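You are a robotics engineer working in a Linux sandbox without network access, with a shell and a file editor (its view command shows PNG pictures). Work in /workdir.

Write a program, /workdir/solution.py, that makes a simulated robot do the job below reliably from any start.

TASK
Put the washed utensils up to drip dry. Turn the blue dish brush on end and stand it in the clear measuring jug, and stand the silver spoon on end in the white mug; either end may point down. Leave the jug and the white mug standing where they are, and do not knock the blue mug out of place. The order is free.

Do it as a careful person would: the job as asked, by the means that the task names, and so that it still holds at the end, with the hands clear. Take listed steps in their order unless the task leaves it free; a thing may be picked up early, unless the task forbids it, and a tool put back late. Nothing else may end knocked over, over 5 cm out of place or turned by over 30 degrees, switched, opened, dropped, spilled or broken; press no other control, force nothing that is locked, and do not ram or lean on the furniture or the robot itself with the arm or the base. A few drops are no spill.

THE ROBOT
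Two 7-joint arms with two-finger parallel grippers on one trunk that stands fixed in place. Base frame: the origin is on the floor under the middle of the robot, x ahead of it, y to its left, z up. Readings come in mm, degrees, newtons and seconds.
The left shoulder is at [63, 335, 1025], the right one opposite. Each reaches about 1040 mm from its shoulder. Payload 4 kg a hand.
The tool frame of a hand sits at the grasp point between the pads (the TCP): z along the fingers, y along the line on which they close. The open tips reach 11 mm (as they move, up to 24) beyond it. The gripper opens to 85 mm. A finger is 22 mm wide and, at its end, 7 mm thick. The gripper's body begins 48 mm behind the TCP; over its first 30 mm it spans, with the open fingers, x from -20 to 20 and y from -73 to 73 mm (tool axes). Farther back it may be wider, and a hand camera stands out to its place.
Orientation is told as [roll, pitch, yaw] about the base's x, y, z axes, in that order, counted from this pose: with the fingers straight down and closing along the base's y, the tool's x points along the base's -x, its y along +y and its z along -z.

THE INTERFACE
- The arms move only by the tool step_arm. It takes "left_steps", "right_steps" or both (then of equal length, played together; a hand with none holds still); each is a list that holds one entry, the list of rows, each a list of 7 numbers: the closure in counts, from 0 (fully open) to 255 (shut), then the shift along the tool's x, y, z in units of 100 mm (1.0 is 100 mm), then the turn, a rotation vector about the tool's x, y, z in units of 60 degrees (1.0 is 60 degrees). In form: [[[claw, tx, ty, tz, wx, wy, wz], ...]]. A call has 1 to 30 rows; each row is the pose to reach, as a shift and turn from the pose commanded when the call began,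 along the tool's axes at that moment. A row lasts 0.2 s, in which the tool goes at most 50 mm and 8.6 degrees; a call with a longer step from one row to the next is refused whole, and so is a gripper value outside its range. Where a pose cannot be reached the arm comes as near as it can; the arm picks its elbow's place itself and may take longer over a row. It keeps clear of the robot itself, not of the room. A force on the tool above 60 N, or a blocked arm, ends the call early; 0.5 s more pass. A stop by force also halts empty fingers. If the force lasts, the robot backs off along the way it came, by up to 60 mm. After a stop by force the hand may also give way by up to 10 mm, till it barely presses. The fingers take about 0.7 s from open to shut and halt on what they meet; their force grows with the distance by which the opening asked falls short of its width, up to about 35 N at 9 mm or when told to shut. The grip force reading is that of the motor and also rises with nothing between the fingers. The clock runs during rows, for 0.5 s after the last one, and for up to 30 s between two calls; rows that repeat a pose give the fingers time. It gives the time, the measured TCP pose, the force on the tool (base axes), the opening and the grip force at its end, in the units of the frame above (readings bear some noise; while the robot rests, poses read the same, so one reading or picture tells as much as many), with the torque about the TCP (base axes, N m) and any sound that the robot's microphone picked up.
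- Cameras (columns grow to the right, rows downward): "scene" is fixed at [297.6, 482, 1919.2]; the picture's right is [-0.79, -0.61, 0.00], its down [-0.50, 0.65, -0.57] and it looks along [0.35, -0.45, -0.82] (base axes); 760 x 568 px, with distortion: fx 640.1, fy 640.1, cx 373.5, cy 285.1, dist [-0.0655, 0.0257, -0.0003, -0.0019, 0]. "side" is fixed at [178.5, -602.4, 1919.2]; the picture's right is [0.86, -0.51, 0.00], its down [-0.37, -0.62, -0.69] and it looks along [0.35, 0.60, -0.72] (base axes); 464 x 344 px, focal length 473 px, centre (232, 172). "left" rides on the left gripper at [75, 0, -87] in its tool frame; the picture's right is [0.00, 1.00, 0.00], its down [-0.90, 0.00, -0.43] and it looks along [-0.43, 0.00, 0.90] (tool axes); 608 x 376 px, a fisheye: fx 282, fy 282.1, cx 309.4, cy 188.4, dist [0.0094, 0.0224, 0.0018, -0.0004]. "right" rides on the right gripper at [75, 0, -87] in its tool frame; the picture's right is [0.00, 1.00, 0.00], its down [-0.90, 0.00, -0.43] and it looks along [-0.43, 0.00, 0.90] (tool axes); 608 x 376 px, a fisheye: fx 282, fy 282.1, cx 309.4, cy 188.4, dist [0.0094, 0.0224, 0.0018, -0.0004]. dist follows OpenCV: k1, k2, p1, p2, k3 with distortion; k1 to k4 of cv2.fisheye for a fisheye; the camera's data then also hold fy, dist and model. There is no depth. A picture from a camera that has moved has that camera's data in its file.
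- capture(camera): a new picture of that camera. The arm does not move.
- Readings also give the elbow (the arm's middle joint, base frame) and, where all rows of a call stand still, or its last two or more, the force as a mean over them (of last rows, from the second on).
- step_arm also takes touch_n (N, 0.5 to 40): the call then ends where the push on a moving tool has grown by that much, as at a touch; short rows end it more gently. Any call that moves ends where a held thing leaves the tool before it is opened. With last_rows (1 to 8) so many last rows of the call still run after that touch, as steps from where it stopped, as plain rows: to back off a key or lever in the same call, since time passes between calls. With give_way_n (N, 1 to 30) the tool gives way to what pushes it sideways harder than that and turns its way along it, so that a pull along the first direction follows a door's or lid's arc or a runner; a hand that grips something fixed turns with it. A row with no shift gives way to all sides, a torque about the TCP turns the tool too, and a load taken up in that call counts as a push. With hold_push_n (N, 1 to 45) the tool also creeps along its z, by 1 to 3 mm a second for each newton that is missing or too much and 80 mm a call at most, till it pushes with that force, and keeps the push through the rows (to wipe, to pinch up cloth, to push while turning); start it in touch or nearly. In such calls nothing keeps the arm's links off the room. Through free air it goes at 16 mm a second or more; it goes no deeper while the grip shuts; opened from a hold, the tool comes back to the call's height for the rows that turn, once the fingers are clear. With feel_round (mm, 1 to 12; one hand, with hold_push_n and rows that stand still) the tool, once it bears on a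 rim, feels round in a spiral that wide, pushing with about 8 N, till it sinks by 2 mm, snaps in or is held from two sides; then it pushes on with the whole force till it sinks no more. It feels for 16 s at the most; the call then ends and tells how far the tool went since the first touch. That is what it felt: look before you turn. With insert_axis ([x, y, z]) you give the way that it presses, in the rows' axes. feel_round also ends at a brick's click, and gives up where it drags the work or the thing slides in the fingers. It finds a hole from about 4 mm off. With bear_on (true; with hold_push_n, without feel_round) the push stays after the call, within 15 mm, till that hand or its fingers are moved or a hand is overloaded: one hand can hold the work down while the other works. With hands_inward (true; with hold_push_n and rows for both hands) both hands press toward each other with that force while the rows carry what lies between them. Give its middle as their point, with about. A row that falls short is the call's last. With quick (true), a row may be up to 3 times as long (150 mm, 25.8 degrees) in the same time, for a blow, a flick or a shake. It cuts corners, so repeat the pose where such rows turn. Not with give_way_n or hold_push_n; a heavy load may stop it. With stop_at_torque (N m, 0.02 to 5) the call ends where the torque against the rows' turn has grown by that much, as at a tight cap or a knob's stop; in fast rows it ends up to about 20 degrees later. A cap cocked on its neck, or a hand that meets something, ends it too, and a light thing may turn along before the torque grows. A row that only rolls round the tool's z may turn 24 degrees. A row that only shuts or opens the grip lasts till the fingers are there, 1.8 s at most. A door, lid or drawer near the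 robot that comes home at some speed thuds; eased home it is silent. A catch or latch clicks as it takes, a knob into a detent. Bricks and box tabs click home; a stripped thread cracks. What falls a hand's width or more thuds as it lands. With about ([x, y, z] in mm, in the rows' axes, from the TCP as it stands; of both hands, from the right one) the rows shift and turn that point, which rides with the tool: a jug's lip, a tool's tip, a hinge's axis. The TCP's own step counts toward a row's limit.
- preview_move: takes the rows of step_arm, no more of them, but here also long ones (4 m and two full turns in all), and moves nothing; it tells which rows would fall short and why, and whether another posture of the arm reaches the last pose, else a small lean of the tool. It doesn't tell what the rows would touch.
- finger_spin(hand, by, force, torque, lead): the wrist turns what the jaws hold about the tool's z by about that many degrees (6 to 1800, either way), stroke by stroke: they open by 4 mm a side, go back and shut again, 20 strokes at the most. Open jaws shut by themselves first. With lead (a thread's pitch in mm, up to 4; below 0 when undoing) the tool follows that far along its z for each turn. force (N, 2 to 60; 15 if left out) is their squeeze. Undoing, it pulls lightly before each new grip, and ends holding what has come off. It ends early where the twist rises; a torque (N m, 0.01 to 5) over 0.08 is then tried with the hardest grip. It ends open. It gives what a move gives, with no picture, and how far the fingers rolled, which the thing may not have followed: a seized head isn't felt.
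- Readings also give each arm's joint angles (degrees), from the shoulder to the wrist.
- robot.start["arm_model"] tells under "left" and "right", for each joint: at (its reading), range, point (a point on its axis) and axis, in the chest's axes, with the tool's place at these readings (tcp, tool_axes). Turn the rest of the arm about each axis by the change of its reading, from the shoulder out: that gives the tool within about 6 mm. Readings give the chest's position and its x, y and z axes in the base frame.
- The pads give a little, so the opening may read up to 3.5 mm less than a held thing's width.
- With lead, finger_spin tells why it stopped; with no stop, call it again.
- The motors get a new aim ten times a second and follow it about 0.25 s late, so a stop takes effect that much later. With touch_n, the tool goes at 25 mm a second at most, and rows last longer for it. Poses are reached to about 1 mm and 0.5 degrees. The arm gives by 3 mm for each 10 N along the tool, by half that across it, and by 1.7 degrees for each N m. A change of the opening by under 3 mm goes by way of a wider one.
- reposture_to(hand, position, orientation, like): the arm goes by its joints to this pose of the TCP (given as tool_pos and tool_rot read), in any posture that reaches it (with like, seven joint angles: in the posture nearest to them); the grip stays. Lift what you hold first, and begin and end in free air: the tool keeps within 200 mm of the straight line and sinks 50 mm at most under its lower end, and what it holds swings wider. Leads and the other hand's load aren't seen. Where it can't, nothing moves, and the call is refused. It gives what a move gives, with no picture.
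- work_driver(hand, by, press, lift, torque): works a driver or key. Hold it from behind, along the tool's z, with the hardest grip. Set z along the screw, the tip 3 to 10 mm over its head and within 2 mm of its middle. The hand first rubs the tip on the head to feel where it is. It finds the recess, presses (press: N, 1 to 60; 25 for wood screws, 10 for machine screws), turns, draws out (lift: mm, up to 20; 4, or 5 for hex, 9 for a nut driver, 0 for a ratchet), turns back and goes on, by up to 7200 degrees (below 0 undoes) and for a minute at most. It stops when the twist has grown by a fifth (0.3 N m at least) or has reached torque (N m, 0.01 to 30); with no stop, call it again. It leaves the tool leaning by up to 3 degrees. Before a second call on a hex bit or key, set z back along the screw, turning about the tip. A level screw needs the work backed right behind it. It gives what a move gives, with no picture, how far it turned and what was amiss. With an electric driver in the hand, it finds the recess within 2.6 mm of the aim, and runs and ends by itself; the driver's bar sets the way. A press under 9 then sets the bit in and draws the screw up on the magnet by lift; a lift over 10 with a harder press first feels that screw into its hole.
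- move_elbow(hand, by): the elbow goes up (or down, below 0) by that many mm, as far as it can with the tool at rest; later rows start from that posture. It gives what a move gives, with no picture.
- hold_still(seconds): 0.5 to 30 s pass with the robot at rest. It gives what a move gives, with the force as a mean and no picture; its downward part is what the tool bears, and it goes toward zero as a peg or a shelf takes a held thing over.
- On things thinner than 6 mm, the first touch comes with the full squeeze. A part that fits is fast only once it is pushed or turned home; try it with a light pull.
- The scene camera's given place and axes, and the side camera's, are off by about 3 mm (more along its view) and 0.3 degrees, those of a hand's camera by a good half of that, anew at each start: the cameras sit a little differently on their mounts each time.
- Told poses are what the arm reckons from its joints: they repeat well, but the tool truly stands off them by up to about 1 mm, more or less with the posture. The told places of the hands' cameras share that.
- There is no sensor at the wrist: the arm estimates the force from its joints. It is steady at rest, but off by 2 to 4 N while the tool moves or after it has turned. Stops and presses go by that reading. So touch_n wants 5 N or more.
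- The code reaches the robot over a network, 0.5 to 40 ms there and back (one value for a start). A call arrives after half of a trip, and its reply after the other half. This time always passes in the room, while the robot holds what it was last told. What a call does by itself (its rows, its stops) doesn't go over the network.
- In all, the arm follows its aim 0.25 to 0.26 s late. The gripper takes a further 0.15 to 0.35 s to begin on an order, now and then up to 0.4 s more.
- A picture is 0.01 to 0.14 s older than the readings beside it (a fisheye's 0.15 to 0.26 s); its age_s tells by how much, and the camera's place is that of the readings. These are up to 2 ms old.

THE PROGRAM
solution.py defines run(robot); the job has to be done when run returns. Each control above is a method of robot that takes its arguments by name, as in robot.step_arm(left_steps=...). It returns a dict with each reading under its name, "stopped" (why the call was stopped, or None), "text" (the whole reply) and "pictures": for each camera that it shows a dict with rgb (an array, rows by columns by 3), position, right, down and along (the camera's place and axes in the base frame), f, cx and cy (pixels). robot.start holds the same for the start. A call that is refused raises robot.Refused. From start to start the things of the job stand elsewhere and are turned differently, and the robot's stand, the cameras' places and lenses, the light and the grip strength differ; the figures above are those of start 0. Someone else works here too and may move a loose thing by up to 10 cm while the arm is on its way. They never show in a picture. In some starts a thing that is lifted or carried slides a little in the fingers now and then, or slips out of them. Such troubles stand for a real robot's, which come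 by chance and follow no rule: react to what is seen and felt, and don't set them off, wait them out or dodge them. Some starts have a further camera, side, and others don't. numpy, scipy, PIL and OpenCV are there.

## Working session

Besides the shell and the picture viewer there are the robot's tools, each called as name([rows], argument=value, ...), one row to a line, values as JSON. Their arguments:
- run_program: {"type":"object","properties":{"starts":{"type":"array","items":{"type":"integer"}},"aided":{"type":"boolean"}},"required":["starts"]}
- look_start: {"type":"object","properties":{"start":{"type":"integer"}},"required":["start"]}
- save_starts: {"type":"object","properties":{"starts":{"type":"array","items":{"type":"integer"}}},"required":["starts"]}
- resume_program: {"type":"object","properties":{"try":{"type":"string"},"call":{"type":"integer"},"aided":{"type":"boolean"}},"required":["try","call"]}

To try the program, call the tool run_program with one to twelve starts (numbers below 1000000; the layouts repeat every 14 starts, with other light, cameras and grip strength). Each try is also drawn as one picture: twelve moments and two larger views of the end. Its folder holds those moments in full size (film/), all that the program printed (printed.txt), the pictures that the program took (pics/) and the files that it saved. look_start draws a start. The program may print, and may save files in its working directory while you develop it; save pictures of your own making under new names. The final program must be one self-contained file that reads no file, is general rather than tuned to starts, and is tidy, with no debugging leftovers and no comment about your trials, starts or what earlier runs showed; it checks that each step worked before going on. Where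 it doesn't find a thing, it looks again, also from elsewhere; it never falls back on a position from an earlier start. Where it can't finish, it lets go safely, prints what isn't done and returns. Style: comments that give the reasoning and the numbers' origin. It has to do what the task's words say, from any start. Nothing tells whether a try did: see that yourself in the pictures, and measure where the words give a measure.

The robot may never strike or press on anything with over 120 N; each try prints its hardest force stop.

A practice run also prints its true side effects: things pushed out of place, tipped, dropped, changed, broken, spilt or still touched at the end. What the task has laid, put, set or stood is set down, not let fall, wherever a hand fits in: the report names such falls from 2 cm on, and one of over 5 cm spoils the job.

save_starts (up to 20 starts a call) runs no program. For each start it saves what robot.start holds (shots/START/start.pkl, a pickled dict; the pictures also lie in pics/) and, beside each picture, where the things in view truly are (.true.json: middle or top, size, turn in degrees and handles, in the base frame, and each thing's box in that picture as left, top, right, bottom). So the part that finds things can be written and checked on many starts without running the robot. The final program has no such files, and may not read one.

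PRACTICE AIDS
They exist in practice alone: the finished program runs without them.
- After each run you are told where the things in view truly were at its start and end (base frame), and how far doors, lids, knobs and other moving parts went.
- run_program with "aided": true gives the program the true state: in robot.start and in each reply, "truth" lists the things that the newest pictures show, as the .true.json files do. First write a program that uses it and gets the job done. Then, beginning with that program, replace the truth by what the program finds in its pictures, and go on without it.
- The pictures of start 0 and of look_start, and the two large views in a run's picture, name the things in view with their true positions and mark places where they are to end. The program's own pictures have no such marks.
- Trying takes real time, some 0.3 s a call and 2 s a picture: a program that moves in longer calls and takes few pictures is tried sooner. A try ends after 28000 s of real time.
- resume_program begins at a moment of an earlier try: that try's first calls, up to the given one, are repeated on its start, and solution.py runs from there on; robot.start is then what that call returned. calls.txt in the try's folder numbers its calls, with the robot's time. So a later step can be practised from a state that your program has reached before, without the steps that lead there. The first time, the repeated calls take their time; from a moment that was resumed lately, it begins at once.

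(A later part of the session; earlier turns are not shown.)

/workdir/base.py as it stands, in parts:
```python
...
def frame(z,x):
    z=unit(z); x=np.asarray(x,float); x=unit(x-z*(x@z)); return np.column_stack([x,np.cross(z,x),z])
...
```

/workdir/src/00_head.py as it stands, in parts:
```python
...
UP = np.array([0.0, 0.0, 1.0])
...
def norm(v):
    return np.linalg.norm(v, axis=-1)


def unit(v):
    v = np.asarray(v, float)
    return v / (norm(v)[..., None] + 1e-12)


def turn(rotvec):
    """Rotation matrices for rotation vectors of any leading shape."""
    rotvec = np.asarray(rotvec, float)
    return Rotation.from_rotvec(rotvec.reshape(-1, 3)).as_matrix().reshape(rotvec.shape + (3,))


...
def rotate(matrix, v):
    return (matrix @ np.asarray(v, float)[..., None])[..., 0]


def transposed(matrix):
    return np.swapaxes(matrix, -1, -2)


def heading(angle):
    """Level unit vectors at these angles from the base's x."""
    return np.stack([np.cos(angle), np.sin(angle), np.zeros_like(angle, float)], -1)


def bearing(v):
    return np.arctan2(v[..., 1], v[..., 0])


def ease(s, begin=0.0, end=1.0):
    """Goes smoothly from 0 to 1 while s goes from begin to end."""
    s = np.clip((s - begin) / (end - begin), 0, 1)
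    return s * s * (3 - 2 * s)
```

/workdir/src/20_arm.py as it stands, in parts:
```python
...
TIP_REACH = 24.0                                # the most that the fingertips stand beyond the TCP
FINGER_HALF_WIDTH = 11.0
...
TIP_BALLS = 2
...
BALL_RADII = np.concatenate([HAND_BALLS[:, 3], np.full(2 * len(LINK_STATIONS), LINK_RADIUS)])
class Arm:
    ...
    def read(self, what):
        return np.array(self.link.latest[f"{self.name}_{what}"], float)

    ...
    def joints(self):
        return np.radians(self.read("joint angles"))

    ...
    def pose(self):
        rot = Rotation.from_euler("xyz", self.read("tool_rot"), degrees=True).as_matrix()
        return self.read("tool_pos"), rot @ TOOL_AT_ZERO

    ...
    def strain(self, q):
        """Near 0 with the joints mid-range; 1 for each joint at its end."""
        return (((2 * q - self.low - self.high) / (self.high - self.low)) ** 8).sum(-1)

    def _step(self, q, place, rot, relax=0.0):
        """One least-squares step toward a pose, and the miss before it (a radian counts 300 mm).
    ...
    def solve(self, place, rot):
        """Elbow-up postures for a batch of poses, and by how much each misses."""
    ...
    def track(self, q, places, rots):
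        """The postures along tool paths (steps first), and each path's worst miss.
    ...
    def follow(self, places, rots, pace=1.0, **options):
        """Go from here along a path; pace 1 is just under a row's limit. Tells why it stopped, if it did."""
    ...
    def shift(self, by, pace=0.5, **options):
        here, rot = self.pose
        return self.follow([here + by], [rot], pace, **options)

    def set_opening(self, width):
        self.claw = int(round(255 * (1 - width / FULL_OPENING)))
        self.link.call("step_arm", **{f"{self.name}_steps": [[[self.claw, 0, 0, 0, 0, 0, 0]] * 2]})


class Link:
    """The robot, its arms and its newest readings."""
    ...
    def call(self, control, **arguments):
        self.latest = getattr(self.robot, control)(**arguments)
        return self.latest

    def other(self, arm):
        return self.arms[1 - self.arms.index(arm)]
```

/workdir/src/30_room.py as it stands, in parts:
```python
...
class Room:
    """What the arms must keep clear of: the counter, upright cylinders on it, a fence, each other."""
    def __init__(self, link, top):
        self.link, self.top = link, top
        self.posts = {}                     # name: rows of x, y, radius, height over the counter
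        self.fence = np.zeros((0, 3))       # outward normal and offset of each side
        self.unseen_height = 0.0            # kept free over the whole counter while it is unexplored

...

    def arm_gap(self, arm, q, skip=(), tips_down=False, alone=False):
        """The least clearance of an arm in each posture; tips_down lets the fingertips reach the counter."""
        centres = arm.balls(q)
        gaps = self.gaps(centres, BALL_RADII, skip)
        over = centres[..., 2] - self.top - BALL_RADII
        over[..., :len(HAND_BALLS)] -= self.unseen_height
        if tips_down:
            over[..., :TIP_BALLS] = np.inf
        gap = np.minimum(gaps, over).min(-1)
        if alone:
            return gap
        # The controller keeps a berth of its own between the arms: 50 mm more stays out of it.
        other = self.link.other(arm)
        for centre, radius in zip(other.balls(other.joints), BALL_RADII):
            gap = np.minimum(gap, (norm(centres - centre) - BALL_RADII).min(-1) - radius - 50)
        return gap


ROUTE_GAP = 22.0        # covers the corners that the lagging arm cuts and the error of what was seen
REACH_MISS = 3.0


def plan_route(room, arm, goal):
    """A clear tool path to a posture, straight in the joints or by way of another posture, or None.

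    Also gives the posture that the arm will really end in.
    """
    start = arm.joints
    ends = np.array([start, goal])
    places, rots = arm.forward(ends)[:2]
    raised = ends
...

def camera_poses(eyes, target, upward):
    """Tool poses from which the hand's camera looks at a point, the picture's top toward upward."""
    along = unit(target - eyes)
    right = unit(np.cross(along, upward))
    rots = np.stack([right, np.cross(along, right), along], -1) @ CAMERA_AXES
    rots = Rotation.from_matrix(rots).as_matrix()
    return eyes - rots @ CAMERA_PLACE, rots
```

View /workdir/v/a.png

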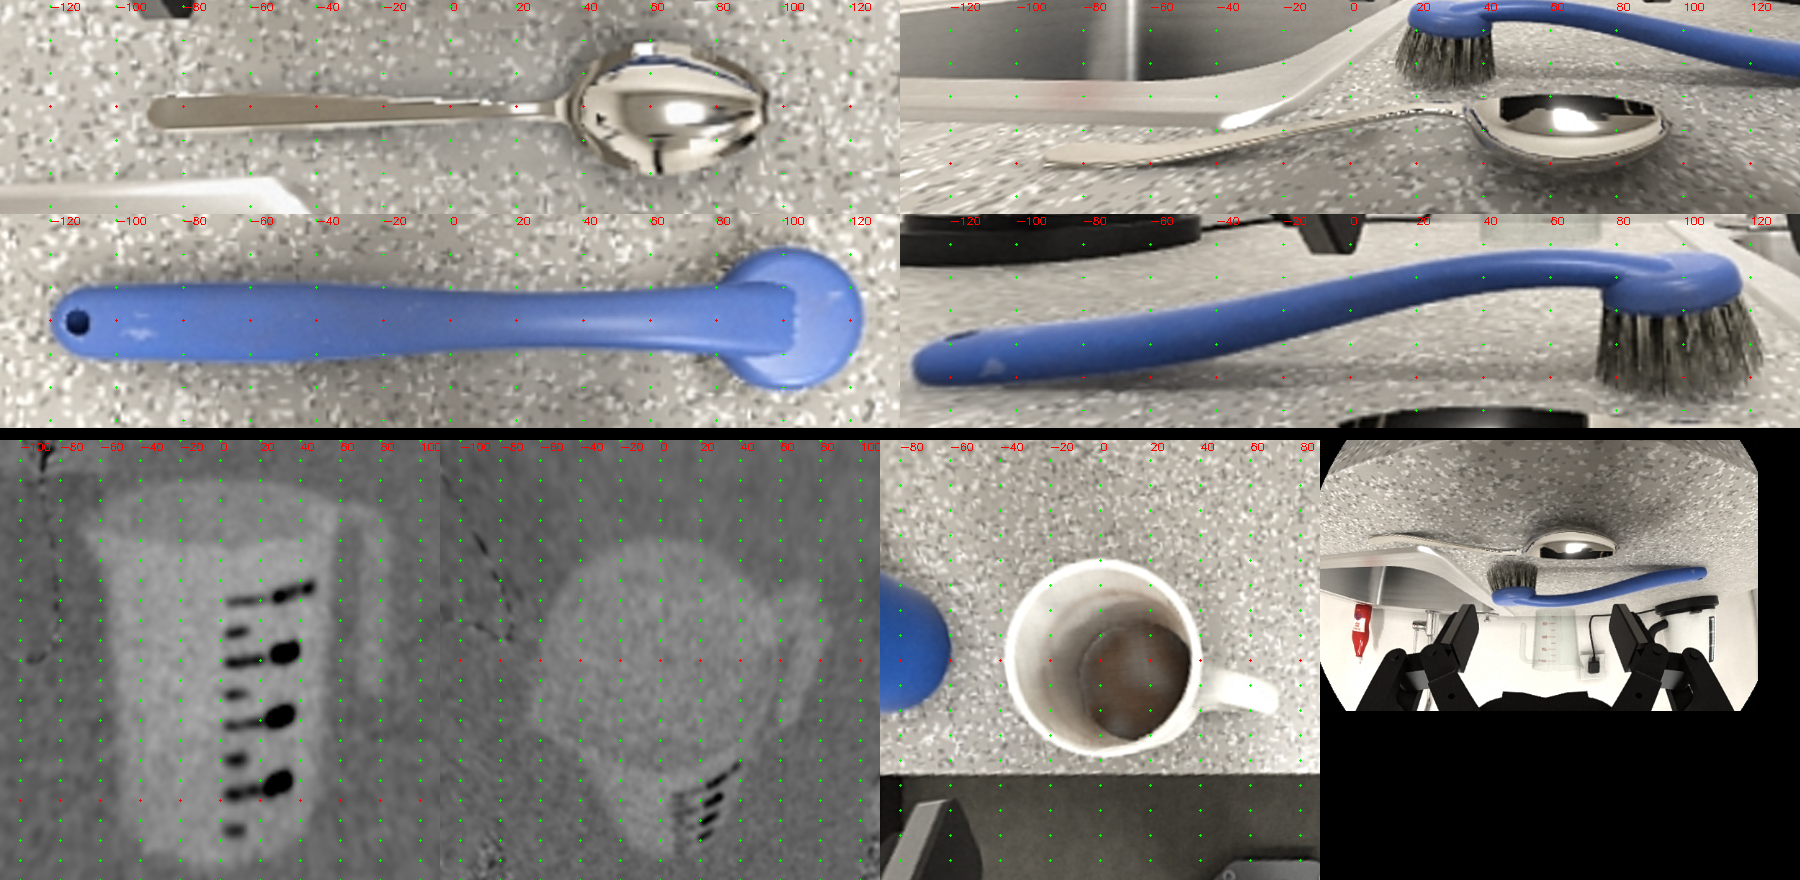

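```bash
cd /workdir/src; cat > 05_things.py <<'E'
# ---------------------------------------------------------------- the things (shapes measured on close pictures)

@dataclass(frozen=True, eq=False)
class Vessel:
    name: str
    foot_radius: float
    rim_radius: float
    height: float
    floor: float            # height of the inside bottom
    handle_out: float       # the handle's upright part: its distance from the axis
    handle_top: float


@dataclass(frozen=True, eq=False)
class Utensil:
    """Its own frame lies on the counter under its middle, x toward the head and z up."""
    name: str
    vessel: Vessel
    spine: np.ndarray       # rows of x, z and half width along it
    balls: np.ndarray       # rows of x, z and radius that cover it
    grips: tuple            # each: x of the grip, the end that goes down (1: head), a cost
    tilts: tuple            # degrees by which the fingers may point toward the lower end
    fingertip_height: float
    lean: float             # from the bottom to just short of the vessel's rim

    def height(self, x):
        return np.interp(x, self.spine[:, 0], self.spine[:, 1])

    def half_width(self, x):
        return np.interp(x, self.spine[:, 0], self.spine[:, 2])

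    @property
    def half_length(self):
        return self.spine[-1, 0]


JUG = Vessel("measuring jug", 48, 60, 145, 7, 82, 140)
WHITE_MUG = Vessel("white mug", 38, 39, 95, 10, 64, 85)
BLUE_MUG = Vessel("blue mug", 38, 39, 95, 10, 64, 85)

BRUSH = Utensil(
    "dish brush", JUG,
    spine=np.array([[-124, 6, 3], [-116, 6, 10], [-65, 13, 11], [-20, 23, 10], [20, 30, 8.5], [60, 33, 9],
                    [79, 33, 11], [88, 32, 18], [100, 32, 21], [112, 32, 18], [122, 31, 4]], float),
    balls=np.array([[-113, 7, 12], [-65, 13, 12], [-20, 23, 12], [20, 30, 11], [60, 33, 11], [100, 19, 26]], float),
    grips=((-70, 1, 0.0), (55, -1, 2.0)), tilts=(20, 35, 5, -10), fingertip_height=3.0, lean=np.radians(19))

# The handle lies flat at its end, so it is taken where it has risen to 8 mm; that is still
# 125 mm from the bowl's tip, and the mug is 85 mm deep.
SPOON = Utensil(
    "spoon", WHITE_MUG,
    spine=np.array([[-94, 2, 4], [-85, 2, 5], [-65, 3, 5], [-40, 6, 4.5], [0, 14, 3.5], [28, 17, 3], [34, 16, 7],
                    [46, 14, 16], [62, 14, 19.5], [80, 14, 15], [94, 14, 3]], float),
    balls=np.array([[-88, 2, 6], [-50, 5, 6], [-10, 12, 6], [25, 17, 6], [60, 12, 19], [84, 13, 10]], float),
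    grips=((-32, 1, 0.0),), tilts=(12, 22, 2), fingertip_height=0.7, lean=np.radians(22))


E
cat > 40_plan.py <<'E'
# ---------------------------------------------------------------- planning a pick and a stand

GRIP_OPENING = 42.0     # 10 mm to spare on each side of the brush's handle
POISE = 55.0            # the hand waits this far over its grip for a last look
HOVER = 28.0            # the lower end waits this far over the rim
WORK_GAP = 6.0


@dataclass
class Hold:
    """How a utensil lies in the tool frame. The arrays may have leading axes, for many candidates."""
    origin: np.ndarray
    axes: np.ndarray
    grip: np.ndarray        # x of the grip on the utensil
    end: np.ndarray

    def pick(self, index):
        return Hold(self.origin[index], self.axes[index], self.grip[index], self.end[index])

    def point(self, x, z):
        return self.origin + self.axes[..., 0] * np.asarray(x)[..., None] + self.axes[..., 2] * np.asarray(z)[..., None]

    def balls(self, utensil):
        return np.stack([self.point(x, z) for x, z, _ in utensil.balls], -2)

    def tip(self, utensil):
        """The middle of the lower end, and the direction to it from the grip."""
        x, z, radius = np.moveaxis(utensil.balls[np.where(self.end > 0, -1, 0)], -1, 0)
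        tip = self.point(x + self.end * radius, z)
        return tip, unit(tip - self.point(self.grip, utensil.height(self.grip)))


def grip_poses(utensil, lying, top, grip, end, tilt, side):
    """Tool poses that take a lying utensil across its handle, and the holds they give.

    side is 1 with the hand's camera toward the end that will go down, else -1.
    """
    ahead = heading(lying[2])
    axes = np.stack([ahead, np.cross(UP, ahead), UP], -1)
    origin = np.array([lying[0], lying[1], top])
    cos, sin = np.cos(tilt)[:, None], np.sin(tilt)[:, None]
    forward = end[:, None] * ahead
    z = sin * forward - cos * UP
    x = side[:, None] * (cos * forward + sin * UP)
    rots = np.stack([x, np.cross(z, x), z], -1)
    height = utensil.height(grip)[:, None]
    # The fingers' lowest corner ends just over the counter, but the handle stays within the pads.
    tcp_height = np.maximum(utensil.fingertip_height + TIP_REACH * cos + FINGER_HALF_WIDTH * np.abs(sin), height)
    places = origin + grip[:, None] * ahead + height * UP - z * (tcp_height - height) / cos
    return places, rots, Hold(rotate(transposed(rots), origin - places), transposed(rots) @ axes, grip, end)


def carry_path(utensil, hold, place, rot, swing, rim_middle):
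    """Raise the utensil, turn it on end while swinging it about the vertical, and bring it over the rim."""
    s = np.linspace(0, 1, 25)[1:, None, None]
    tip, axis = hold.tip(utensil)
    now = rotate(rot, axis)
    upend = unit(np.cross(now, -UP)) * np.arccos(np.clip(-now[:, 2:], -1, 1))
    rots = turn(swing[:, None] * UP * ease(s, 0.15, 1)) @ turn(upend * ease(s, 0.05, 0.9)) @ rot
    middle = tip - axis * utensil.half_length
    begin = place + rotate(rot, middle)
    # The lower end stands a little to the hand's side, so that the utensil can lean well the other way.
    away = unit(rots[-1, :, :, 2] * [1, 1, 0])
    places = begin + (rim_middle - 6 * away - begin) * ease(s, 0.3, 1) - rotate(rots, middle)
    low = (place + rotate(rot, tip))[:, 2]
    places[..., 2] = low + (rim_middle[2] + HOVER - low) * ease(s[..., 0], 0, 0.5) - rotate(rots, tip)[..., 2]
    return places, rots


def lean_path(utensil, hold, place, rot):
    """Tip a standing utensil away from the hand, its lower end staying where it is."""
    foot = np.take_along_axis(hold.balls(utensil), np.where(hold.end > 0, -1, 0)[:, None, None], 1)[:, 0]
    hinge = unit(np.cross(UP, rot[..., 2]))
    rots = turn(hinge * utensil.lean * np.linspace(0, 1, 4)[1:, None, None]) @ rot
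    return place + rotate(rot, foot) - rotate(rots, foot), rots


def back_off_path(place, rot):
    """Draw the open fingers off the utensil, then rise."""
    return np.stack([place - 35 * rot[..., 2], place - 70 * rot[..., 2] + 25 * UP]), np.stack([rot, rot])


def plan_stand(room, arm, utensil, vessel_at, hold, q, place, rot):
    """The cheapest way to stand the utensil from a batch of holds and postures: cost, index, swing."""
    vessel = utensil.vessel
    swings = np.radians(np.arange(-180, 181, 15))
    index, swing = np.repeat(np.arange(len(q)), len(swings)), np.tile(swings, len(q))
    hold, q, place, rot = hold.pick(index), q[index], place[index], rot[index]
    rim_middle = np.array([*vessel_at[:2], room.top + vessel.height])
    carry = carry_path(utensil, hold, place, rot, swing, rim_middle)
    depth = HOVER + vessel.height - vessel.floor
    down = carry[0][-1] - np.linspace(0, depth, 5)[1:, None, None] * UP, np.repeat(carry[1][-1:], 4, 0)
    lean = lean_path(utensil, hold, down[0][-1], down[1][-1])
    back = back_off_path(lean[0][-1], lean[1][-1])
    places, rots = (np.concatenate(parts) for parts in zip(carry, down, lean, back))
    postures, miss = arm.track(q, places, rots)
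    carried = len(carry[0])
    gaps = np.concatenate([room.arm_gap(arm, postures[:carried], skip=(utensil.name,), tips_down=True, alone=True),
                           room.arm_gap(arm, postures[carried:], skip=(utensil.name,), tips_in=vessel.name, alone=True)])
    load = carry[0][:, :, None] + hold.balls(utensil) @ transposed(carry[1])
    load_gaps = room.gaps(load, utensil.balls[:, 2], skip=(utensil.name,)).min(-1)
    gaps[:carried] = np.minimum(gaps[:carried], np.where(load_gaps >= load_gaps[0], np.maximum(load_gaps, WORK_GAP), load_gaps))
    cost = (0.4 * norm(np.diff(postures, axis=0)).sum(0) + 3 * arm.strain(postures).max(0)
            + np.maximum(0, 35 - gaps).max(0) / 8 + np.maximum(0, 35 - gaps).mean(0) / 5
            # What slips over the counter can be picked up again; what slips beyond its edge cannot.
            + room.beyond_counter(load.mean(-2)).max(0) / 10)
    cost[(miss > REACH_MISS) | (gaps.min(0) < WORK_GAP)] = np.inf
    return cost, index, swing


def plan_picks(room, utensil, lying, vessel_at):
    """Ways to take the utensil from which it can also be stood, the best first: arm, grip, posture."""
    options = np.array([(grip, end, np.radians(tilt), side, cost + 0.3 * rank)
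                        for grip, end, cost in utensil.grips
                        for rank, tilt in enumerate(utensil.tilts) for side in (1, -1)])
    places, rots, holds = grip_poses(utensil, lying, room.top, *options[:, :4].T)
    found = []
    for arm in room.link.arms:
        poised, miss = arm.solve(places + POISE * UP, rots)
        way_down = places + np.linspace(POISE, -4, 4)[:, None, None] * UP
        postures, track_miss = arm.track(poised, way_down, np.repeat(rots[None], 4, 0))
        gaps = room.arm_gap(arm, postures, skip=(utensil.name,), tips_down=True, alone=True).min(0)
        good = np.flatnonzero((np.maximum(miss, track_miss) < REACH_MISS) & (gaps > WORK_GAP))
        if not len(good):
            continue
        cost, index, _ = plan_stand(room, arm, utensil, vessel_at, holds.pick(good), postures[-1, good],
                                    places[good], rots[good])
        for k, i in enumerate(good):
            total = cost[index == k].min() + options[i, 4] + max(0, 30 - gaps[i]) / 8
            if np.isfinite(total):
                found.append((total, arm, options[i, :4], poised[i]))
    return sorted(found, key=lambda way: way[0])


E
python3 - <<'E'
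s=open('30_room.py').read()
s=s.replace('''    def arm_gap(self, arm, q, skip=(), tips_down=False, alone=False):
        """The least clearance of an arm in each posture; tips_down lets the fingertips reach the counter."""
        centres = arm.balls(q)
        gaps = self.gaps(centres, BALL_RADII, skip)
''','''    def beyond_counter(self, points):
        """How far points lie outside the part of the counter that a falling thing would stay on."""
        if not len(self.edges):
            return np.zeros(points.shape[:-1])
        return np.maximum(0, 50 + (points[..., :2] @ self.edges[:, :2].T + self.edges[:, 2]).max(-1))

    def arm_gap(self, arm, q, skip=(), tips_down=False, tips_in=None, alone=False):
        """The least clearance of an arm in each posture.

        The fingertips may reach the counter with tips_down, and come near the vessel named by tips_in.
        """
        centres = arm.balls(q)
        gaps = self.gaps(centres, BALL_RADII, skip)
        if tips_in:
            gaps[..., :TIP_BALLS] = self.gaps(centres[..., :TIP_BALLS, :], BALL_RADII[:TIP_BALLS], skip + (tips_in,))
''').replace('''        self.unseen_height''','''        self.edges = np.zeros((0, 3))       # the same for the counter's bare part
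        self.unseen_height''',1)
s+='''def plan_view(room, arm, target, distance, turned=0.0):
    """Postures from which an arm's camera sees a point well, the best first, each with its cost.

    The best eye is steep over the point and on the shoulder's side of it, swung round by turned.
    """
    outward = bearing(target - arm.shoulder)
    swing, tilt, stretch, roll = (v.ravel() for v in np.meshgrid(
        np.radians(np.arange(-90, 91, 30)), np.radians([12, 25, 38, 52]), [1, 1.25, 1.6, 2.1], np.radians([-30, 0, 30])))
    rays = heading(outward + swing) * np.sin(tilt)[:, None] - np.cos(tilt)[:, None] * UP
    eyes = target - rays * distance * stretch[:, None]
    q, miss = arm.solve(*camera_poses(eyes, target, heading(outward + swing / 2 + roll) + 0.5 * UP))
    gap = room.arm_gap(arm, q, alone=True)
    cost = (4 * (stretch - 1) + 2 * np.abs(tilt - 0.35) + 0.8 * np.abs(swing - turned) + 0.4 * np.abs(roll)
            + 3 * arm.strain(q) + np.maximum(0, 60 - gap) / 20)
    cost[(miss > 1) | (gap < ROUTE_GAP + 5)] = np.inf
    return [(cost[i], arm, q[i]) for i in np.argsort(cost)[:6] if np.isfinite(cost[i])]


'''
open('30_room.py','w').write(s)
E
cd /workdir; cat > dev_aided.py <<'E'
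import pickle
def run(robot):
    link=Link(robot); room=Room(link,910); out=[]; truth={}
    def upd(r):
        for t in r.get('truth',[]):
            n=t['name']
            if n=='mug':
                k=[m for m in ('white mug','blue mug') if m in truth]
                if len(k)<2:
                    ms=[x for x in r['truth'] if x['name']=='mug']; sp=[x for x in r['truth'] if x['name']=='spoon'][0]
                    ms.sort(key=lambda m:norm(np.array(m['centre'])-sp['centre'])); truth['white mug'],truth['blue mug']=ms[0],ms[-1]; continue
                n=min(k,key=lambda m:norm(np.array(truth[m]['centre'])-t['centre']))
            truth[n]=t
        for v,o in ((JUG,15),(WHITE_MUG,19),(BLUE_MUG,19)):
            t=truth[v.name]; h=heading(np.radians(t['yaw'])); c=np.array(t['centre'])-o*h; t['axis_at']=c
            room.posts[v.name]=[(*c[:2],v.rim_radius,v.height),(*(c+h*v.handle_out)[:2],18,v.handle_top)]
        if 'kettle' in truth:
            t=truth['kettle']; c=np.array(t['centre'])-28*heading(np.radians(t['yaw'])); room.posts['kettle']=[(*c[:2],125,245)]
    upd(robot.start)
    def snap(tag,cams):
        link.call('hold_still',seconds=.5); pics={}
        for c in cams:
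            r=robot.capture(camera=c); upd(r); pics[c]=r['pictures'][c]
        out.append(dict(tag=tag,pics=pics,truth={k:dict(v) for k,v in truth.items()},latest={k:v for k,v in link.latest.items() if k not in('pictures','truth')}))
    def travel(arm,q):
        r=plan_route(room,arm,q)
        if r is None: return False
        st=arm.follow(r[0],r[1])
        if st or np.abs(r[2]-arm.joints).max()>.2: print('travel',st,np.degrees(r[2]).round(),np.degrees(arm.joints).round())
        return True
    aim=np.mean([truth[n]['centre'] for n in ('dish brush','blue mug','measuring jug')],0); aim[2]=910
    def park(arm):
        eye=arm.shoulder+[330,np.sign(arm.shoulder[1])*50,400]
        p,R=camera_poses(eye[None],eye+(aim-eye)*[.45,.45,1],np.array([1.,0,.5])); q,m=arm.solve(p,R)
        if norm(arm.pose[0]-p[0])>30 and not travel(arm,q[0]): print('no park',arm.name,m)
    def peek(target,dist,arms=None,turned=0):
        for c,arm,q in sorted([w for a in arms or link.arms for w in plan_view(room,a,np.array(target,float),dist,turned)],key=lambda w:w[0]):
            if arms is None: park(link.other(arm))
            if travel(arm,q): print('peek',arm.name,'%.1f'%c,np.degrees(arm.joints).round()); return arm
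        print('no peek')
    def pose_of(u):
        t=truth[u.name]; return np.array([*t['centre'][:2],np.radians(t['yaw'])])
    def inhand(arm,u,tag):
        t=truth[u.name]; p,R=arm.pose; print('  ',tag,'t',link.latest['time'],'w',arm.opening,'c',((np.array(t['centre'])-p)@R).round(),'h',((np.array(t['handles'][0])-p)@R).round(),'tilt',t['tilt'])
    allc=['left','right']+link.fixed_cameras
    room.unseen_height=255
    for a in link.arms: park(a)
    snap('park',['left','right'])
    for a in link.arms:
        for tn in (-.8,.8):
            if peek(aim,470,[a],tn): snap('survey',[a.name])
        park(a)
    room.unseen_height=0
    try:
      for u in (BRUSH,SPOON):
        a=peek([*truth[u.vessel.name]['axis_at'][:2],910+u.vessel.height/2],300); snap('close '+u.vessel.name,[a.name])
        for attempt in range(4):
            a=peek([*pose_of(u)[:2],910],280); snap('close '+u.name,[a.name])
            if truth[u.name]['centre'][2]<905 or truth[u.name]['tilt']>30: print('lost',truth[u.name]); break
            lying=pose_of(u); ways=plan_picks(room,u,lying,truth[u.vessel.name]['axis_at'])
            print(u.name,[(round(float(c),1),a.name[0],int(o[1]),round(np.degrees(o[2])),int(o[3])) for c,a,o,q in ways[:6]])
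            for c,arm,o,q in ways:
                park(link.other(arm))
                if travel(arm,q): break
            else: print('no way'); break
            snap('poise '+u.name,[arm.name,'scene'])
            if norm(pose_of(u)[:2]-lying[:2])>8: print('moved'); continue
            P,R,hold=grip_poses(u,lying,910,*o[:,None])
            arm.set_opening(GRIP_OPENING); arm.follow(P+12*UP,R,.4)
            st=arm.shift(-(P[0,2]-910+12-14)*UP,.06,touch_n=5); z=arm.pose[0][2]
            low=(TIP_REACH-2)*np.cos(o[2])+11*abs(np.sin(o[2])); print('touch top',z-low,st and st[:20])
            arm.shift((P[0,2]-910-low)*UP); arm.set_opening(0); snap('grip '+u.name,[arm.name]); inhand(arm,u,'grip')
            print('lift',arm.shift(30*UP,.3)); snap('lift '+u.name,[arm.name]); inhand(arm,u,'lift')
            if arm.opening<3: arm.set_opening(85); arm.shift(60*UP); continue
            va=truth[u.vessel.name]['axis_at']; p,R=arm.pose
            cost,_,sw=plan_stand(room,arm,u,va,hold,arm.joints[None],p[None],R[None]); k=np.argmin(cost); print('swing',np.degrees(sw[k]),cost[k])
            if np.isinf(cost[k]): return
            rim=np.array([*va[:2],910+u.vessel.height])
            P,Rs=carry_path(u,hold,p[None],R[None],sw[k:k+1],rim); st=arm.follow(P[:,0],Rs[:,0],.7); print('carry',st,np.degrees(arm.joints).round())
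            snap('hover0 '+u.name,[arm.name]); inhand(arm,u,'hover0')
            if arm.opening<3: arm.set_opening(85); arm.shift(30*UP); continue
            peek(rim,330,[link.other(arm)])
            snap('hover '+u.name,allc); inhand(arm,u,'hover')
            v2=truth[u.vessel.name]['axis_at']
            if norm(v2-va)>4: print('vessel moved'); arm.shift((v2-va)*[1,1,0])
            d=HOVER+u.vessel.height-u.vessel.floor; z0=arm.pose[0][2]
            st=arm.shift(-(d+15)*UP,.12,touch_n=5); print('down',z0-arm.pose[0][2]-d,st and st[:30])
            snap('down '+u.name,[link.other(arm).name]); inhand(arm,u,'down')
            p,R=arm.pose; P,Rs=lean_path(u,hold,p[None]+2*UP,R[None]); print('lean',arm.follow(P[:,0],Rs[:,0],.4))
            snap('lean '+u.name,[link.other(arm).name]); inhand(arm,u,'lean')
            arm.set_opening(GRIP_OPENING); print('back',arm.follow(*back_off_path(*arm.pose),.4)); arm.set_opening(85)
            room.posts[u.name]=[(*v2[:2],u.vessel.rim_radius+45,2*u.half_length)]
            park(arm); snap('end '+u.name,allc); print(truth[u.name]['centre'],truth[u.name]['tilt']); park(link.other(arm)); break
    finally:
        pickle.dump(out,open('data.pkl','wb'))
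E
cat > mk.sh <<'E'
cat src/00_head.py src/05_things.py src/20_arm.py src/30_room.py src/40_plan.py dev_aided.py > solution.py
E
sh mk.sh; cat > t3.py <<'E'
import pickle,time,json,glob
exec(open('solution.py').read())
for i in range(14):
    class Rb: start=pickle.load(open(f'shots/{i}/start.pkl','rb'))
    link=Link(Rb); room=Room(link,910); T=json.load(open(f'shots/{i}/pics/000_scene.true.json'))['things']
    truth={t['name']:t for t in T}; ms=sorted([x for x in T if x['name']=='mug'],key=lambda m:norm(np.array(m['centre'])-truth['spoon']['centre'])); truth['white mug'],truth['blue mug']=ms
    for v,o in ((JUG,15),(WHITE_MUG,19),(BLUE_MUG,19)):
        t=truth[v.name]; h=heading(np.radians(t['yaw'])); c=np.array(t['centre'])-o*h; t['axis_at']=c
        room.posts[v.name]=[(*c[:2],v.rim_radius,v.height),(*(c+h*v.handle_out)[:2],18,v.handle_top)]
    room.posts['kettle']=[(352,590,125,245)] if i==9 else [(890,220,125,245)]
    for u in (BRUSH,SPOON):
        t0=time.time(); t=truth[u.name]; ways=plan_picks(room,u,np.array([*t['centre'][:2],np.radians(t['yaw'])]),truth[u.vessel.name]['axis_at'])
        print(i,u.name[:5],'%.1fs'%(time.time()-t0),len(ways),*[f'{c:.1f}{a.name[0]}e{int(o[1])}t{np.degrees(o[2]):.0f}s{int(o[3])}' for c,a,o,q in ways[:6]])
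E
python3 t3.py
```

```text
0 dish  0.3s 0
0 spoon 0.3s 6 3.4re1t12s-1 3.7re1t12s1 4.0re1t22s-1 4.1re1t22s1 5.2re1t2s-1 5.3re1t2s1
1 dish  0.5s 1 7.6re1t5s-1
1 spoon 0.2s 6 5.0re1t12s-1 5.1re1t12s1 5.4re1t22s-1 5.4re1t22s1 6.3re1t2s-1 6.4re1t2s1
2 dish  0.3s 0
2 spoon 0.2s 6 3.7re1t12s1 3.9re1t12s-1 4.2re1t22s-1 4.2re1t22s1 4.9re1t2s1 5.3re1t2s-1
3 dish  0.6s 1 5.0re1t5s-1
3 spoon 0.2s 6 3.8re1t12s-1 3.8re1t12s1 4.3re1t22s-1 4.3re1t22s1 4.9re1t2s1 5.0re1t2s-1
4 dish  0.4s 0
4 spoon 0.2s 6 3.8re1t12s-1 3.8re1t12s1 4.3re1t22s-1 4.3re1t22s1 4.9re1t2s-1 4.9re1t2s1
5 dish  0.3s 0
5 spoon 0.3s 8 5.5re1t12s-1 5.6re1t12s1 5.7le1t2s-1 5.8re1t22s-1 5.9re1t22s1 5.9le1t2s1
6 dish  0.4s 0
6 spoon 0.3s 8 3.9re1t12s-1 4.5re1t22s-1 4.5re1t22s1 5.3re1t12s1 5.8le1t2s-1 6.4re1t2s-1
7 dish  0.5s 0
7 spoon 0.2s 6 4.1re1t12s-1 4.1re1t12s1 4.5re1t22s-1 4.6re1t22s1 5.3re1t2s1 5.3re1t2s-1
8 dish  0.3s 0
8 spoon 0.3s 6 3.5re1t12s-1 4.6re1t22s-1 4.7re1t12s1 5.2re1t22s1 6.4re1t2s1 6.4re1t2s-1
9 dish  0.2s 1 4.4le1t5s-1
9 spoon 0.2s 0
10 dish  0.5s 0
10 spoon 0.2s 8 3.9re1t12s-1 3.9re1t12s1 4.5re1t22s-1 4.6re1t22s1 4.9re1t2s-1 5.0re1t2s1
11 dish  0.3s 0
11 spoon 0.3s 6 3.5re1t12s-1 4.2re1t22s-1 4.3re1t22s1 4.5re1t12s1 6.0re1t2s1 6.3re1t2s-1
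12 dish  0.6s 0
12 spoon 0.3s 4 3.9re1t12s1 5.2re1t2s1 6.4re1t2s-1 8.1re1t22s1
13 dish  0.3s 0
13 spoon 0.3s 7 3.7le1t12s-1 4.2le1t12s1 4.4le1t22s-1 4.9le1t22s1 5.3le1t2s1 5.7le1t2s-1
```

```bash
cd /workdir; sed 's/^    cost\[(miss > REACH_MISS) | (gaps.min(0) < WORK_GAP)\] = np.inf/    dbg(locals())\n&/' solution.py > /tmp/sdbg.py; cat > t4.py <<'E'
def dbg(v):
    if v['utensil'].name!='dish brush' and i!=9: return
    miss,gaps,index,hold,post=v['miss'],v['gaps'],v['index'],v['hold'],v['postures']
    for k in np.unique(index):
        m=np.flatnonzero(index==k); j=m[np.argmin(miss[m]+np.maximum(0,10-gaps[:,m].min(0)))]
        t=np.degrees(np.arcsin(hold.axes[j][2,0]*hold.end[j]))
        print('   ',v['arm'].name[0],'end',hold.end[j],'tilt %.0f'%t,'side',np.sign(hold.axes[j][0,0]*hold.end[j]),'swing %.0f'%np.degrees(v['swing'][j]),'miss %.0f'%miss[j],'gap %.0f'%gaps[:,j].min(),gaps[:,j].argmin(),np.degrees(post[-3,j]).round())
E
sed -e "s#open('solution.py')#open('/tmp/sdbg.py')#" -e 's/range(14)/(4,9)/' t3.py >> t4.py; python3 t4.py
```

```text
    l end 1.0 tilt 35 side 1.0 swing -90 miss 596 gap -149 11 [ 17.  81.  42.   3. -29. 116. 133.]
    l end 1.0 tilt 35 side -1.0 swing -120 miss 586 gap -164 10 [ 16.  81.  29.   3. -34. 107. -14.]
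    r end 1.0 tilt -10 side 1.0 swing -30 miss 0 gap -12 30 [ -6.  62. -23.  47. -74.  46. -75.]
    r end 1.0 tilt -10 side -1.0 swing -30 miss 0 gap -1 30 [ -9.  63. -31.  47. -67.  43. 103.]
    r end -1.0 tilt 20 side 1.0 swing 135 miss 324 gap -4 10 [ 23.  66. -99.   3.  80.  79. 174.]
    r end -1.0 tilt 20 side -1.0 swing 135 miss 323 gap -51 30 [ 11.  75.   3.   3. -22.  87.  24.]
    r end -1.0 tilt 35 side 1.0 swing 120 miss 523 gap -164 30 [ 25.  87. -11.   3.  17. 116. 174.]
    r end -1.0 tilt 35 side -1.0 swing 105 miss 553 gap -148 30 [  6.  85.  27.   3. -32. 116. -28.]
    r end -1.0 tilt 5 side 1.0 swing 135 miss 261 gap 4 30 [  -4.   75. -103.   34.   80.   53.  174.]
    r end -1.0 tilt 5 side -1.0 swing 150 miss 244 gap -1 30 [  6.  73. -41.   3.  -4.  70.  52.]
    r end -1.0 tilt -10 side 1.0 swing 150 miss 196 gap -18 30 [ 13.  63.  37.  38.  74. -65.  87.]
    r end -1.0 tilt -10 side -1.0 swing 150 miss 189 gap -2 29 [ 11.  62.  26.  38.  83. -62. -92.]
4 dish  0.4s 0
4 spoon 0.2s 6 3.8re1t12s-1 3.8re1t12s1 4.3re1t22s-1 4.3re1t22s1 4.9re1t2s-1 4.9re1t2s1
    l end 1.0 tilt 5 side 1.0 swing -15 miss 0 gap -20 27 [ -33.   52.   41.   56. -101.   81.  -84.]
    l end 1.0 tilt 5 side -1.0 swing 90 miss 0 gap 28 21 [ -5.  54.  21.  45.  52.  66. -88.]
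    l end 1.0 tilt -10 side 1.0 swing -15 miss 1 gap -59 27 [ -30.   58.   47.   65. -123.   91.  -72.]
    l end 1.0 tilt -10 side -1.0 swing 90 miss 0 gap -1 30 [  -5.   57.   14.   54.   77.   69. -109.]
    l end -1.0 tilt -10 side 1.0 swing -135 miss 265 gap -30 26 [ -8.  40.  31.  87. 166.  14.  -8.]
    l end -1.0 tilt -10 side -1.0 swing -180 miss 234 gap -75 27 [-14.  59.  70.  75.  52. -81. -83.]
9 dish  0.2s 1 4.4le1t5s-1
    l end 1.0 tilt 12 side 1.0 swing 180 miss 116 gap 28 17 [ -64.  -31.  -75.  137. -158.    1.  -58.]
    l end 1.0 tilt 12 side -1.0 swing 180 miss 113 gap 20 0 [-67. -37. -72. 137. -98.   8.  62.]
    l end 1.0 tilt 22 side 1.0 swing 180 miss 48 gap 28 17 [ -42.   -7.  -70.  129. -120.  -28.  -90.]
    l end 1.0 tilt 22 side -1.0 swing 180 miss 51 gap 12 0 [-75. -43. -63. 129. -63.  33.  32.]
    l end 1.0 tilt 2 side 1.0 swing 180 miss 219 gap 28 17 [ -72.  -49.  -76.  144. -151.   21.  -74.]
    l end 1.0 tilt 2 side -1.0 swing 135 miss 177 gap -34 27 [ -46.    7.  -30.  144. -119.   51.  158.]
    r end 1.0 tilt 22 side 1.0 swing -180 miss 446 gap -196 8 [  98.   83.  128.   72.  -85.   80. -174.]
    r end 1.0 tilt 22 side -1.0 swing -180 miss 487 gap -210 8 [103.  53.  74.  72. -25.  46. -35.]
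9 spoon 0.2s 0
```

```bash
cd /workdir/src; python3 - <<'E'
s=open('30_room.py').read()
a=s.index('def plan_route'); b=s.index('def camera_poses')
s=s[:a]+'''@dataclass
class Route:
    places: np.ndarray
    rots: np.ndarray
    end: np.ndarray         # the posture that the arm really arrives in
    cost: float


def plan_route(room, arm, start, goal, load=None, skip=(), alone=False):
    """The cheapest clear Route between two postures, straight in the joints or by way of others, or None.

    load holds the balls (x, y, z, radius in the tool frame) of what the hand carries.
    """
    ends = np.array([start, goal])
    places, rots = arm.forward(ends)[:2]
    # Lifting is tried with the tool drawn toward the shoulder too, since the arm reaches less far up there.
    lifts = [height * UP + inward * unit((arm.shoulder - places) * [1, 1, 0])
             for height, inward in ((0, 0), (60, 0), (120, 30), (200, 80))]
    raised = np.tile(ends, (len(lifts), 1, 1))
    for _ in range(12):
        raised = arm.step(raised, places + np.array(lifts), rots)[0]
    ways = [(u, v) for u in raised[:, 0] for v in raised[:3, 1]]
    for swerve in np.random.default_rng(0).normal(0, 0.25, (24, 7)):
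        u, v = raised[len(ways) % 3 + 1, 0], raised[len(ways) % 2, 1]
        middle = np.clip((u + v) / 2 + swerve - [0, 0.15, 0, 0, 0, 0, 0], arm.low + 0.1, arm.high - 0.1)
        ways += [(u, middle), (middle, v)]
    corners = np.array([(start, u, v, goal) for u, v in ways])
    lengths = np.cumsum(norm(np.diff(corners, axis=1, prepend=corners[:, :1])) + 1e-6, 1)
    paths = np.array([[np.interp(np.linspace(0, 1, 49)[1:] * length[-1], length, joint) for joint in way.T]
                      for way, length in zip(corners, lengths)]).transpose(2, 0, 1)
    places, rots = arm.forward(paths)[:2]
    postures, miss = arm.track(start, places, rots)
    postures = np.concatenate([np.broadcast_to(start, postures[:1].shape), postures])
    all_places, all_rots = arm.forward(postures)[:2]
    gaps = room.arm_gap(arm, postures, skip, alone=alone)
    cost = 0.5 * lengths[:, -1] + arm.strain(postures).max(0) + arm.strain(postures[-1])
    if load is not None:
        centres = all_places[:, :, None] + load[:, :3] @ transposed(all_rots)
        over = centres[..., 2] - room.top - load[:, 3]
        gaps = np.minimum(gaps, np.minimum(room.gaps(centres, load[:, 3], skip), over).min(-1))
        # Should it slip, it had better fall from low down, and onto the counter.
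        cost += room.beyond_counter(centres.mean(-2)).max(0) / 15 + over.mean(-1).max(0) / 100
    # A tight place at either end may be left or entered, as long as the way there is no tighter.
    needed = np.minimum(gaps[0] + norm(all_places - all_places[0]) / 8,
                        np.maximum(gaps[-1], WORK_GAP) + norm(all_places - all_places[-1]) / 8)
    cost += np.maximum(0, 50 - gaps).mean(0) / 10
    cost[(miss > REACH_MISS) | (gaps < np.minimum(ROUTE_GAP, needed - 2)).any(0)] = np.inf
    best = np.argmin(cost)
    return Route(places[:, best], rots[:, best], postures[-1, best], cost[best]) if np.isfinite(cost[best]) else None


'''+s[b:]
s=s.replace("REACH_MISS = 3.0","WORK_GAP = 6.0          # the same for slow, straight moves\nREACH_MISS = 3.0")
open('30_room.py','w').write(s)
s=open('20_arm.py').read().replace('_step(','step(')
open('20_arm.py','w').write(s)
s=open('40_plan.py').read()
s=s.replace("WORK_GAP = 6.0\n","LIFT = 35.0\n")
a=s.index('def carry_path'); b=s.index('def lean_path')
s=s[:a]+'''def hover_poses(utensil, hold, azimuth, rim_middle):
    """Tool poses with the utensil upright over the rim and the fingers pointing along azimuth."""
    tip, down = hold.tip(utensil)
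    ahead = unit(UP - down * down[..., 2:])         # the tool's z, square to the utensil
    away = heading(azimuth)
    rots = (np.stack([away, np.cross(-UP, away), np.broadcast_to(-UP, away.shape)], -1)
            @ np.stack([ahead, np.cross(down, ahead), down], -2))
    # The lower end stands a little to the hand's side, so that the utensil can lean well the other way.
    return rim_middle + HOVER * UP - utensil.offset * away - rotate(rots, tip), rots


'''+s[b:]
a=s.index('def plan_stand')
s=s[:a]+'''def stand_cost(room, arm, utensil, hold, q):
    """What it costs to go down from hovering postures, lean and back off; infinite where it can't be done."""
    vessel = utensil.vessel
    place, rot = arm.forward(q)[:2]
    down = place - np.linspace(0, HOVER + vessel.height - vessel.floor, 6)[:, None, None] * UP, np.stack([rot] * 6)
    lean = lean_path(utensil, hold, down[0][-1], rot)
    back = back_off_path(lean[0][-1], lean[1][-1])
    postures, miss = arm.track(q, *(np.concatenate(parts) for parts in zip(down, lean, back)))
    gaps = room.arm_gap(arm, postures, skip=(utensil.name,), tips_in=vessel.name, alone=True).min(0)
    # A nearly straight elbow leaves nothing in hand for corrections.
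    cost = 3 * arm.strain(postures).max(0) + np.maximum(0, 30 - gaps) / 8
    return np.where((miss < REACH_MISS) & (gaps > WORK_GAP), cost, np.inf)


def hover_choices(room, arm, utensil, vessel_at, holds, starts):
    """For a batch of holds and postures: the hovering posture from each side, and its cost."""
    outward = bearing(vessel_at[:2] - arm.shoulder[:2])
    azimuths = outward + np.radians(np.arange(-120, 121, 10))
    index = np.repeat(np.arange(len(starts)), len(azimuths))
    rim_middle = np.array([*vessel_at[:2], room.top + utensil.vessel.height])
    q, miss = arm.solve(*hover_poses(utensil, holds.pick(index), np.tile(azimuths, len(starts)), rim_middle))
    cost = stand_cost(room, arm, utensil, holds.pick(index), q) + 0.5 * norm(q - starts[index])
    cost[miss > 1] = np.inf
    return q.reshape(len(starts), -1, 7), cost.reshape(len(starts), -1)


def plan_carry(room, arm, utensil, vessel_at, hold, start, alone=False):
    """A Route to a hover from which the held utensil can be stood, or None. hold is a batch of one."""
    (goals,), (costs,) = hover_choices(room, arm, utensil, vessel_at, hold, start[None])
    load = np.column_stack([hold.balls(utensil)[0], utensil.balls[:, 2]])
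    routes = []
    for i in np.argsort(costs)[:6]:
        if np.isinf(costs[i]) or len(routes) == 2:
            break
        route = plan_route(room, arm, start, goals[i], load, skip=(utensil.name,), alone=alone)
        if route:
            route.cost += stand_cost(room, arm, utensil, hold, route.end[None])[0]
            routes += [route] if np.isfinite(route.cost) else []
    return min(routes, key=lambda route: route.cost, default=None)


def plan_picks(room, utensil, lying, vessel_at):
    """Ways to take the utensil from which it can also be stood, the best first: cost, arm, grip, posture."""
    grips = np.array([(grip, end, np.radians(tilt), side, cost + 0.3 * rank)
                      for grip, end, cost in utensil.grips
                      for rank, tilt in enumerate(utensil.tilts) for side in (1, -1)])
    places, rots, holds = grip_poses(utensil, lying, room.top, *grips[:, :4].T)
    found = []
    for arm in room.link.arms:
        poised, miss = arm.solve(places + POISE * UP, rots)
        way = places + np.array([POISE, LIFT, 15, -4, LIFT])[:, None, None] * UP
        postures, track_miss = arm.track(poised, way, np.stack([rots] * len(way)))
        gaps = room.arm_gap(arm, postures, skip=(utensil.name,), tips_down=True, alone=True).min(0)
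        good = np.flatnonzero((np.maximum(miss, track_miss) < REACH_MISS) & (gaps > WORK_GAP))
        if len(good):
            costs = hover_choices(room, arm, utensil, vessel_at, holds.pick(good), postures[-1, good])[1].min(1)
            costs += (grips[:, 4] + np.maximum(0, 30 - gaps) / 8 + 3 * arm.strain(postures).max(0))[good]
            found += [(cost, arm, grips[i, :4], poised[i], holds.pick([i]), postures[-1, i])
                      for cost, i in zip(costs, good) if np.isfinite(cost)]
    return sorted(found, key=lambda way: way[0])


'''
open('40_plan.py','w').write(s)
s=open('05_things.py').read()
s=s.replace("    lean: float ","    offset: float           # of the lower end from the vessel's axis\n    lean: float ").replace("fingertip_height=3.0, lean","fingertip_height=3.0,\n    offset=4.0, lean").replace("fingertip_height=0.7, lean","fingertip_height=0.7,\n    offset=8.0, lean").replace("tilts=(12, 22, 2)","tilts=(12, 22, 2, 30)").replace("tilts=(20, 35, 5, -10)","tilts=(20, 10, 30, 0, -10)")
open('05_things.py','w').write(s)
s=open('../t3.py').read()
s=s.replace("""*[f'{c:.1f}{a.name[0]}e{int(o[1])}t{np.degrees(o[2]):.0f}s{int(o[3])}' for c,a,o,q in ways[:6]])""","""*[f'{c:.1f}{a.name[0]}e{int(o[1])}t{np.degrees(o[2]):.0f}s{int(o[3])}/{getattr(plan_carry(room,a,u,truth[u.vessel.name]["axis_at"],h,ql,True),"cost",99):.1f}' for c,a,o,q,h,ql in ways[:5]],'%.1fs'%(time.time()-t0))""")
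open('../t3.py','w').write(s)
E
cd ..; sh mk.sh; python3 t3.py
```

```text
0 dish  0.2s 1 6.9re-1t10s-1/8.1 0.6s
0 spoon 0.3s 16 1.5le1t12s1/4.4 1.7re1t12s-1/3.9 1.8re1t12s1/3.8 1.8le1t22s1/4.3 2.0le1t12s-1/4.6 1.8s
1 dish  0.4s 13 2.9re-1t20s-1/4.3 3.3re-1t10s-1/4.5 3.5le1t20s-1/4.6 3.6le1t10s-1/4.9 3.7le1t20s1/5.0 2.2s
1 spoon 0.2s 8 1.7re1t12s1/4.4 1.9re1t12s-1/4.8 2.1re1t22s1/4.2 2.3re1t22s-1/4.8 2.9re1t2s1/4.9 1.7s
2 dish  0.3s 4 3.8re-1t20s-1/5.2 4.1re-1t10s-1/4.6 5.2le1t10s-1/99.0 7.0re-1t10s1/7.7 1.5s
2 spoon 0.2s 8 1.9re1t12s1/4.4 2.0re1t12s-1/5.1 2.3re1t22s1/4.5 2.4re1t22s-1/4.9 3.1re1t2s1/5.0 1.7s
3 dish  0.5s 4 2.3re1t10s-1/4.7 4.2re1t0s-1/6.1 6.1re-1t0s-1/6.7 7.5re1t10s1/9.8 2.1s
3 spoon 0.2s 8 1.8re1t12s1/4.1 1.9re1t12s-1/4.4 2.2re1t22s-1/4.2 2.2re1t22s1/4.0 2.8re1t30s-1/4.3 2.0s
4 dish  0.3s 3 3.7re-1t10s-1/4.8 6.4re-1t0s-1/7.1 8.7re-1t10s1/9.9 1.3s
4 spoon 0.2s 8 1.8re1t12s1/4.2 1.9re1t12s-1/4.6 2.2re1t22s1/4.4 2.2re1t22s-1/4.5 2.9re1t30s-1/4.1 1.7s
5 dish  0.3s 7 1.3re1t20s-1/5.1 1.4re1t20s1/5.3 1.7re1t10s-1/5.3 2.1re1t30s-1/4.7 3.0re1t30s1/6.1 1.9s
5 spoon 0.2s 10 1.8re1t12s-1/4.5 1.8re1t12s1/4.2 2.0re1t22s1/4.1 2.1re1t22s-1/4.4 2.9re1t30s-1/4.2 1.8s
6 dish  0.3s 4 3.6re-1t20s-1/5.0 3.7re-1t10s-1/4.6 6.6re-1t10s1/7.6 6.9re-1t0s-1/6.6 2.0s
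6 spoon 0.2s 10 1.8re1t12s-1/4.2 2.1re1t22s1/4.0 2.1re1t22s-1/4.4 2.2re1t12s1/4.3 2.8re1t30s-1/4.0 1.7s
7 dish  0.4s 2 4.1re1t10s-1/99.0 4.3re1t0s-1/6.2 1.1s
7 spoon 0.2s 8 1.7re1t12s1/4.1 1.9re1t12s-1/4.4 2.1re1t22s-1/4.4 2.2re1t22s1/4.0 2.8re1t30s-1/4.2 2.2s
8 dish  0.3s 7 4.0re1t20s-1/7.2 4.7re1t10s1/8.1 4.7re1t10s-1/7.4 5.2le1t20s1/8.4 5.4re1t20s1/9.0 1.5s
8 spoon 0.3s 14 2.2re1t12s-1/4.2 2.3le1t12s1/4.9 2.4le1t12s-1/5.3 2.6le1t22s1/4.8 2.6le1t22s-1/5.1 1.8s
9 dish  0.3s 4 2.5le1t10s-1/5.1 4.2le1t0s-1/6.4 7.5le1t10s1/8.6 9.7le-1t0s-1/6.9 1.5s
9 spoon 0.2s 10 1.9re1t22s1/4.5 2.1le1t12s1/6.5 2.4le1t22s1/4.9 3.2re1t30s1/4.2 3.4le1t2s1/7.2 1.7s
10 dish  0.4s 1 5.2re1t0s-1/7.1 0.9s
10 spoon 0.2s 10 1.7re1t12s1/3.7 1.7re1t12s-1/4.0 2.1re1t22s1/3.9 2.1re1t22s-1/4.0 2.8re1t30s-1/3.9 1.9s
11 dish  0.2s 4 1.5le1t20s-1/4.9 2.1le1t20s1/5.6 2.2le1t10s-1/5.1 4.2le1t10s1/7.2 1.6s
11 spoon 0.3s 14 1.9re1t12s-1/4.1 1.9le1t12s1/4.7 2.0le1t22s1/4.3 2.3le1t22s-1/4.6 2.3le1t12s-1/5.0 1.8s
12 dish  0.4s 6 3.9re1t10s-1/5.2 4.0re-1t10s-1/4.7 4.7re1t0s-1/6.5 6.0re1t10s1/7.3 6.5re-1t0s-1/6.5 2.5s
12 spoon 0.2s 8 1.8le1t12s1/4.6 2.6re1t12s1/4.3 3.2le1t2s1/5.3 3.8le1t22s1/4.4 3.8re1t2s1/5.2 1.7s
13 dish  0.3s 0 0.3s
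13 spoon 0.3s 16 1.8re1t12s1/4.0 1.8re1t12s-1/3.8 2.0re1t22s1/3.9 2.1re1t22s-1/4.1 2.7re1t30s-1/3.7 1.9s
```

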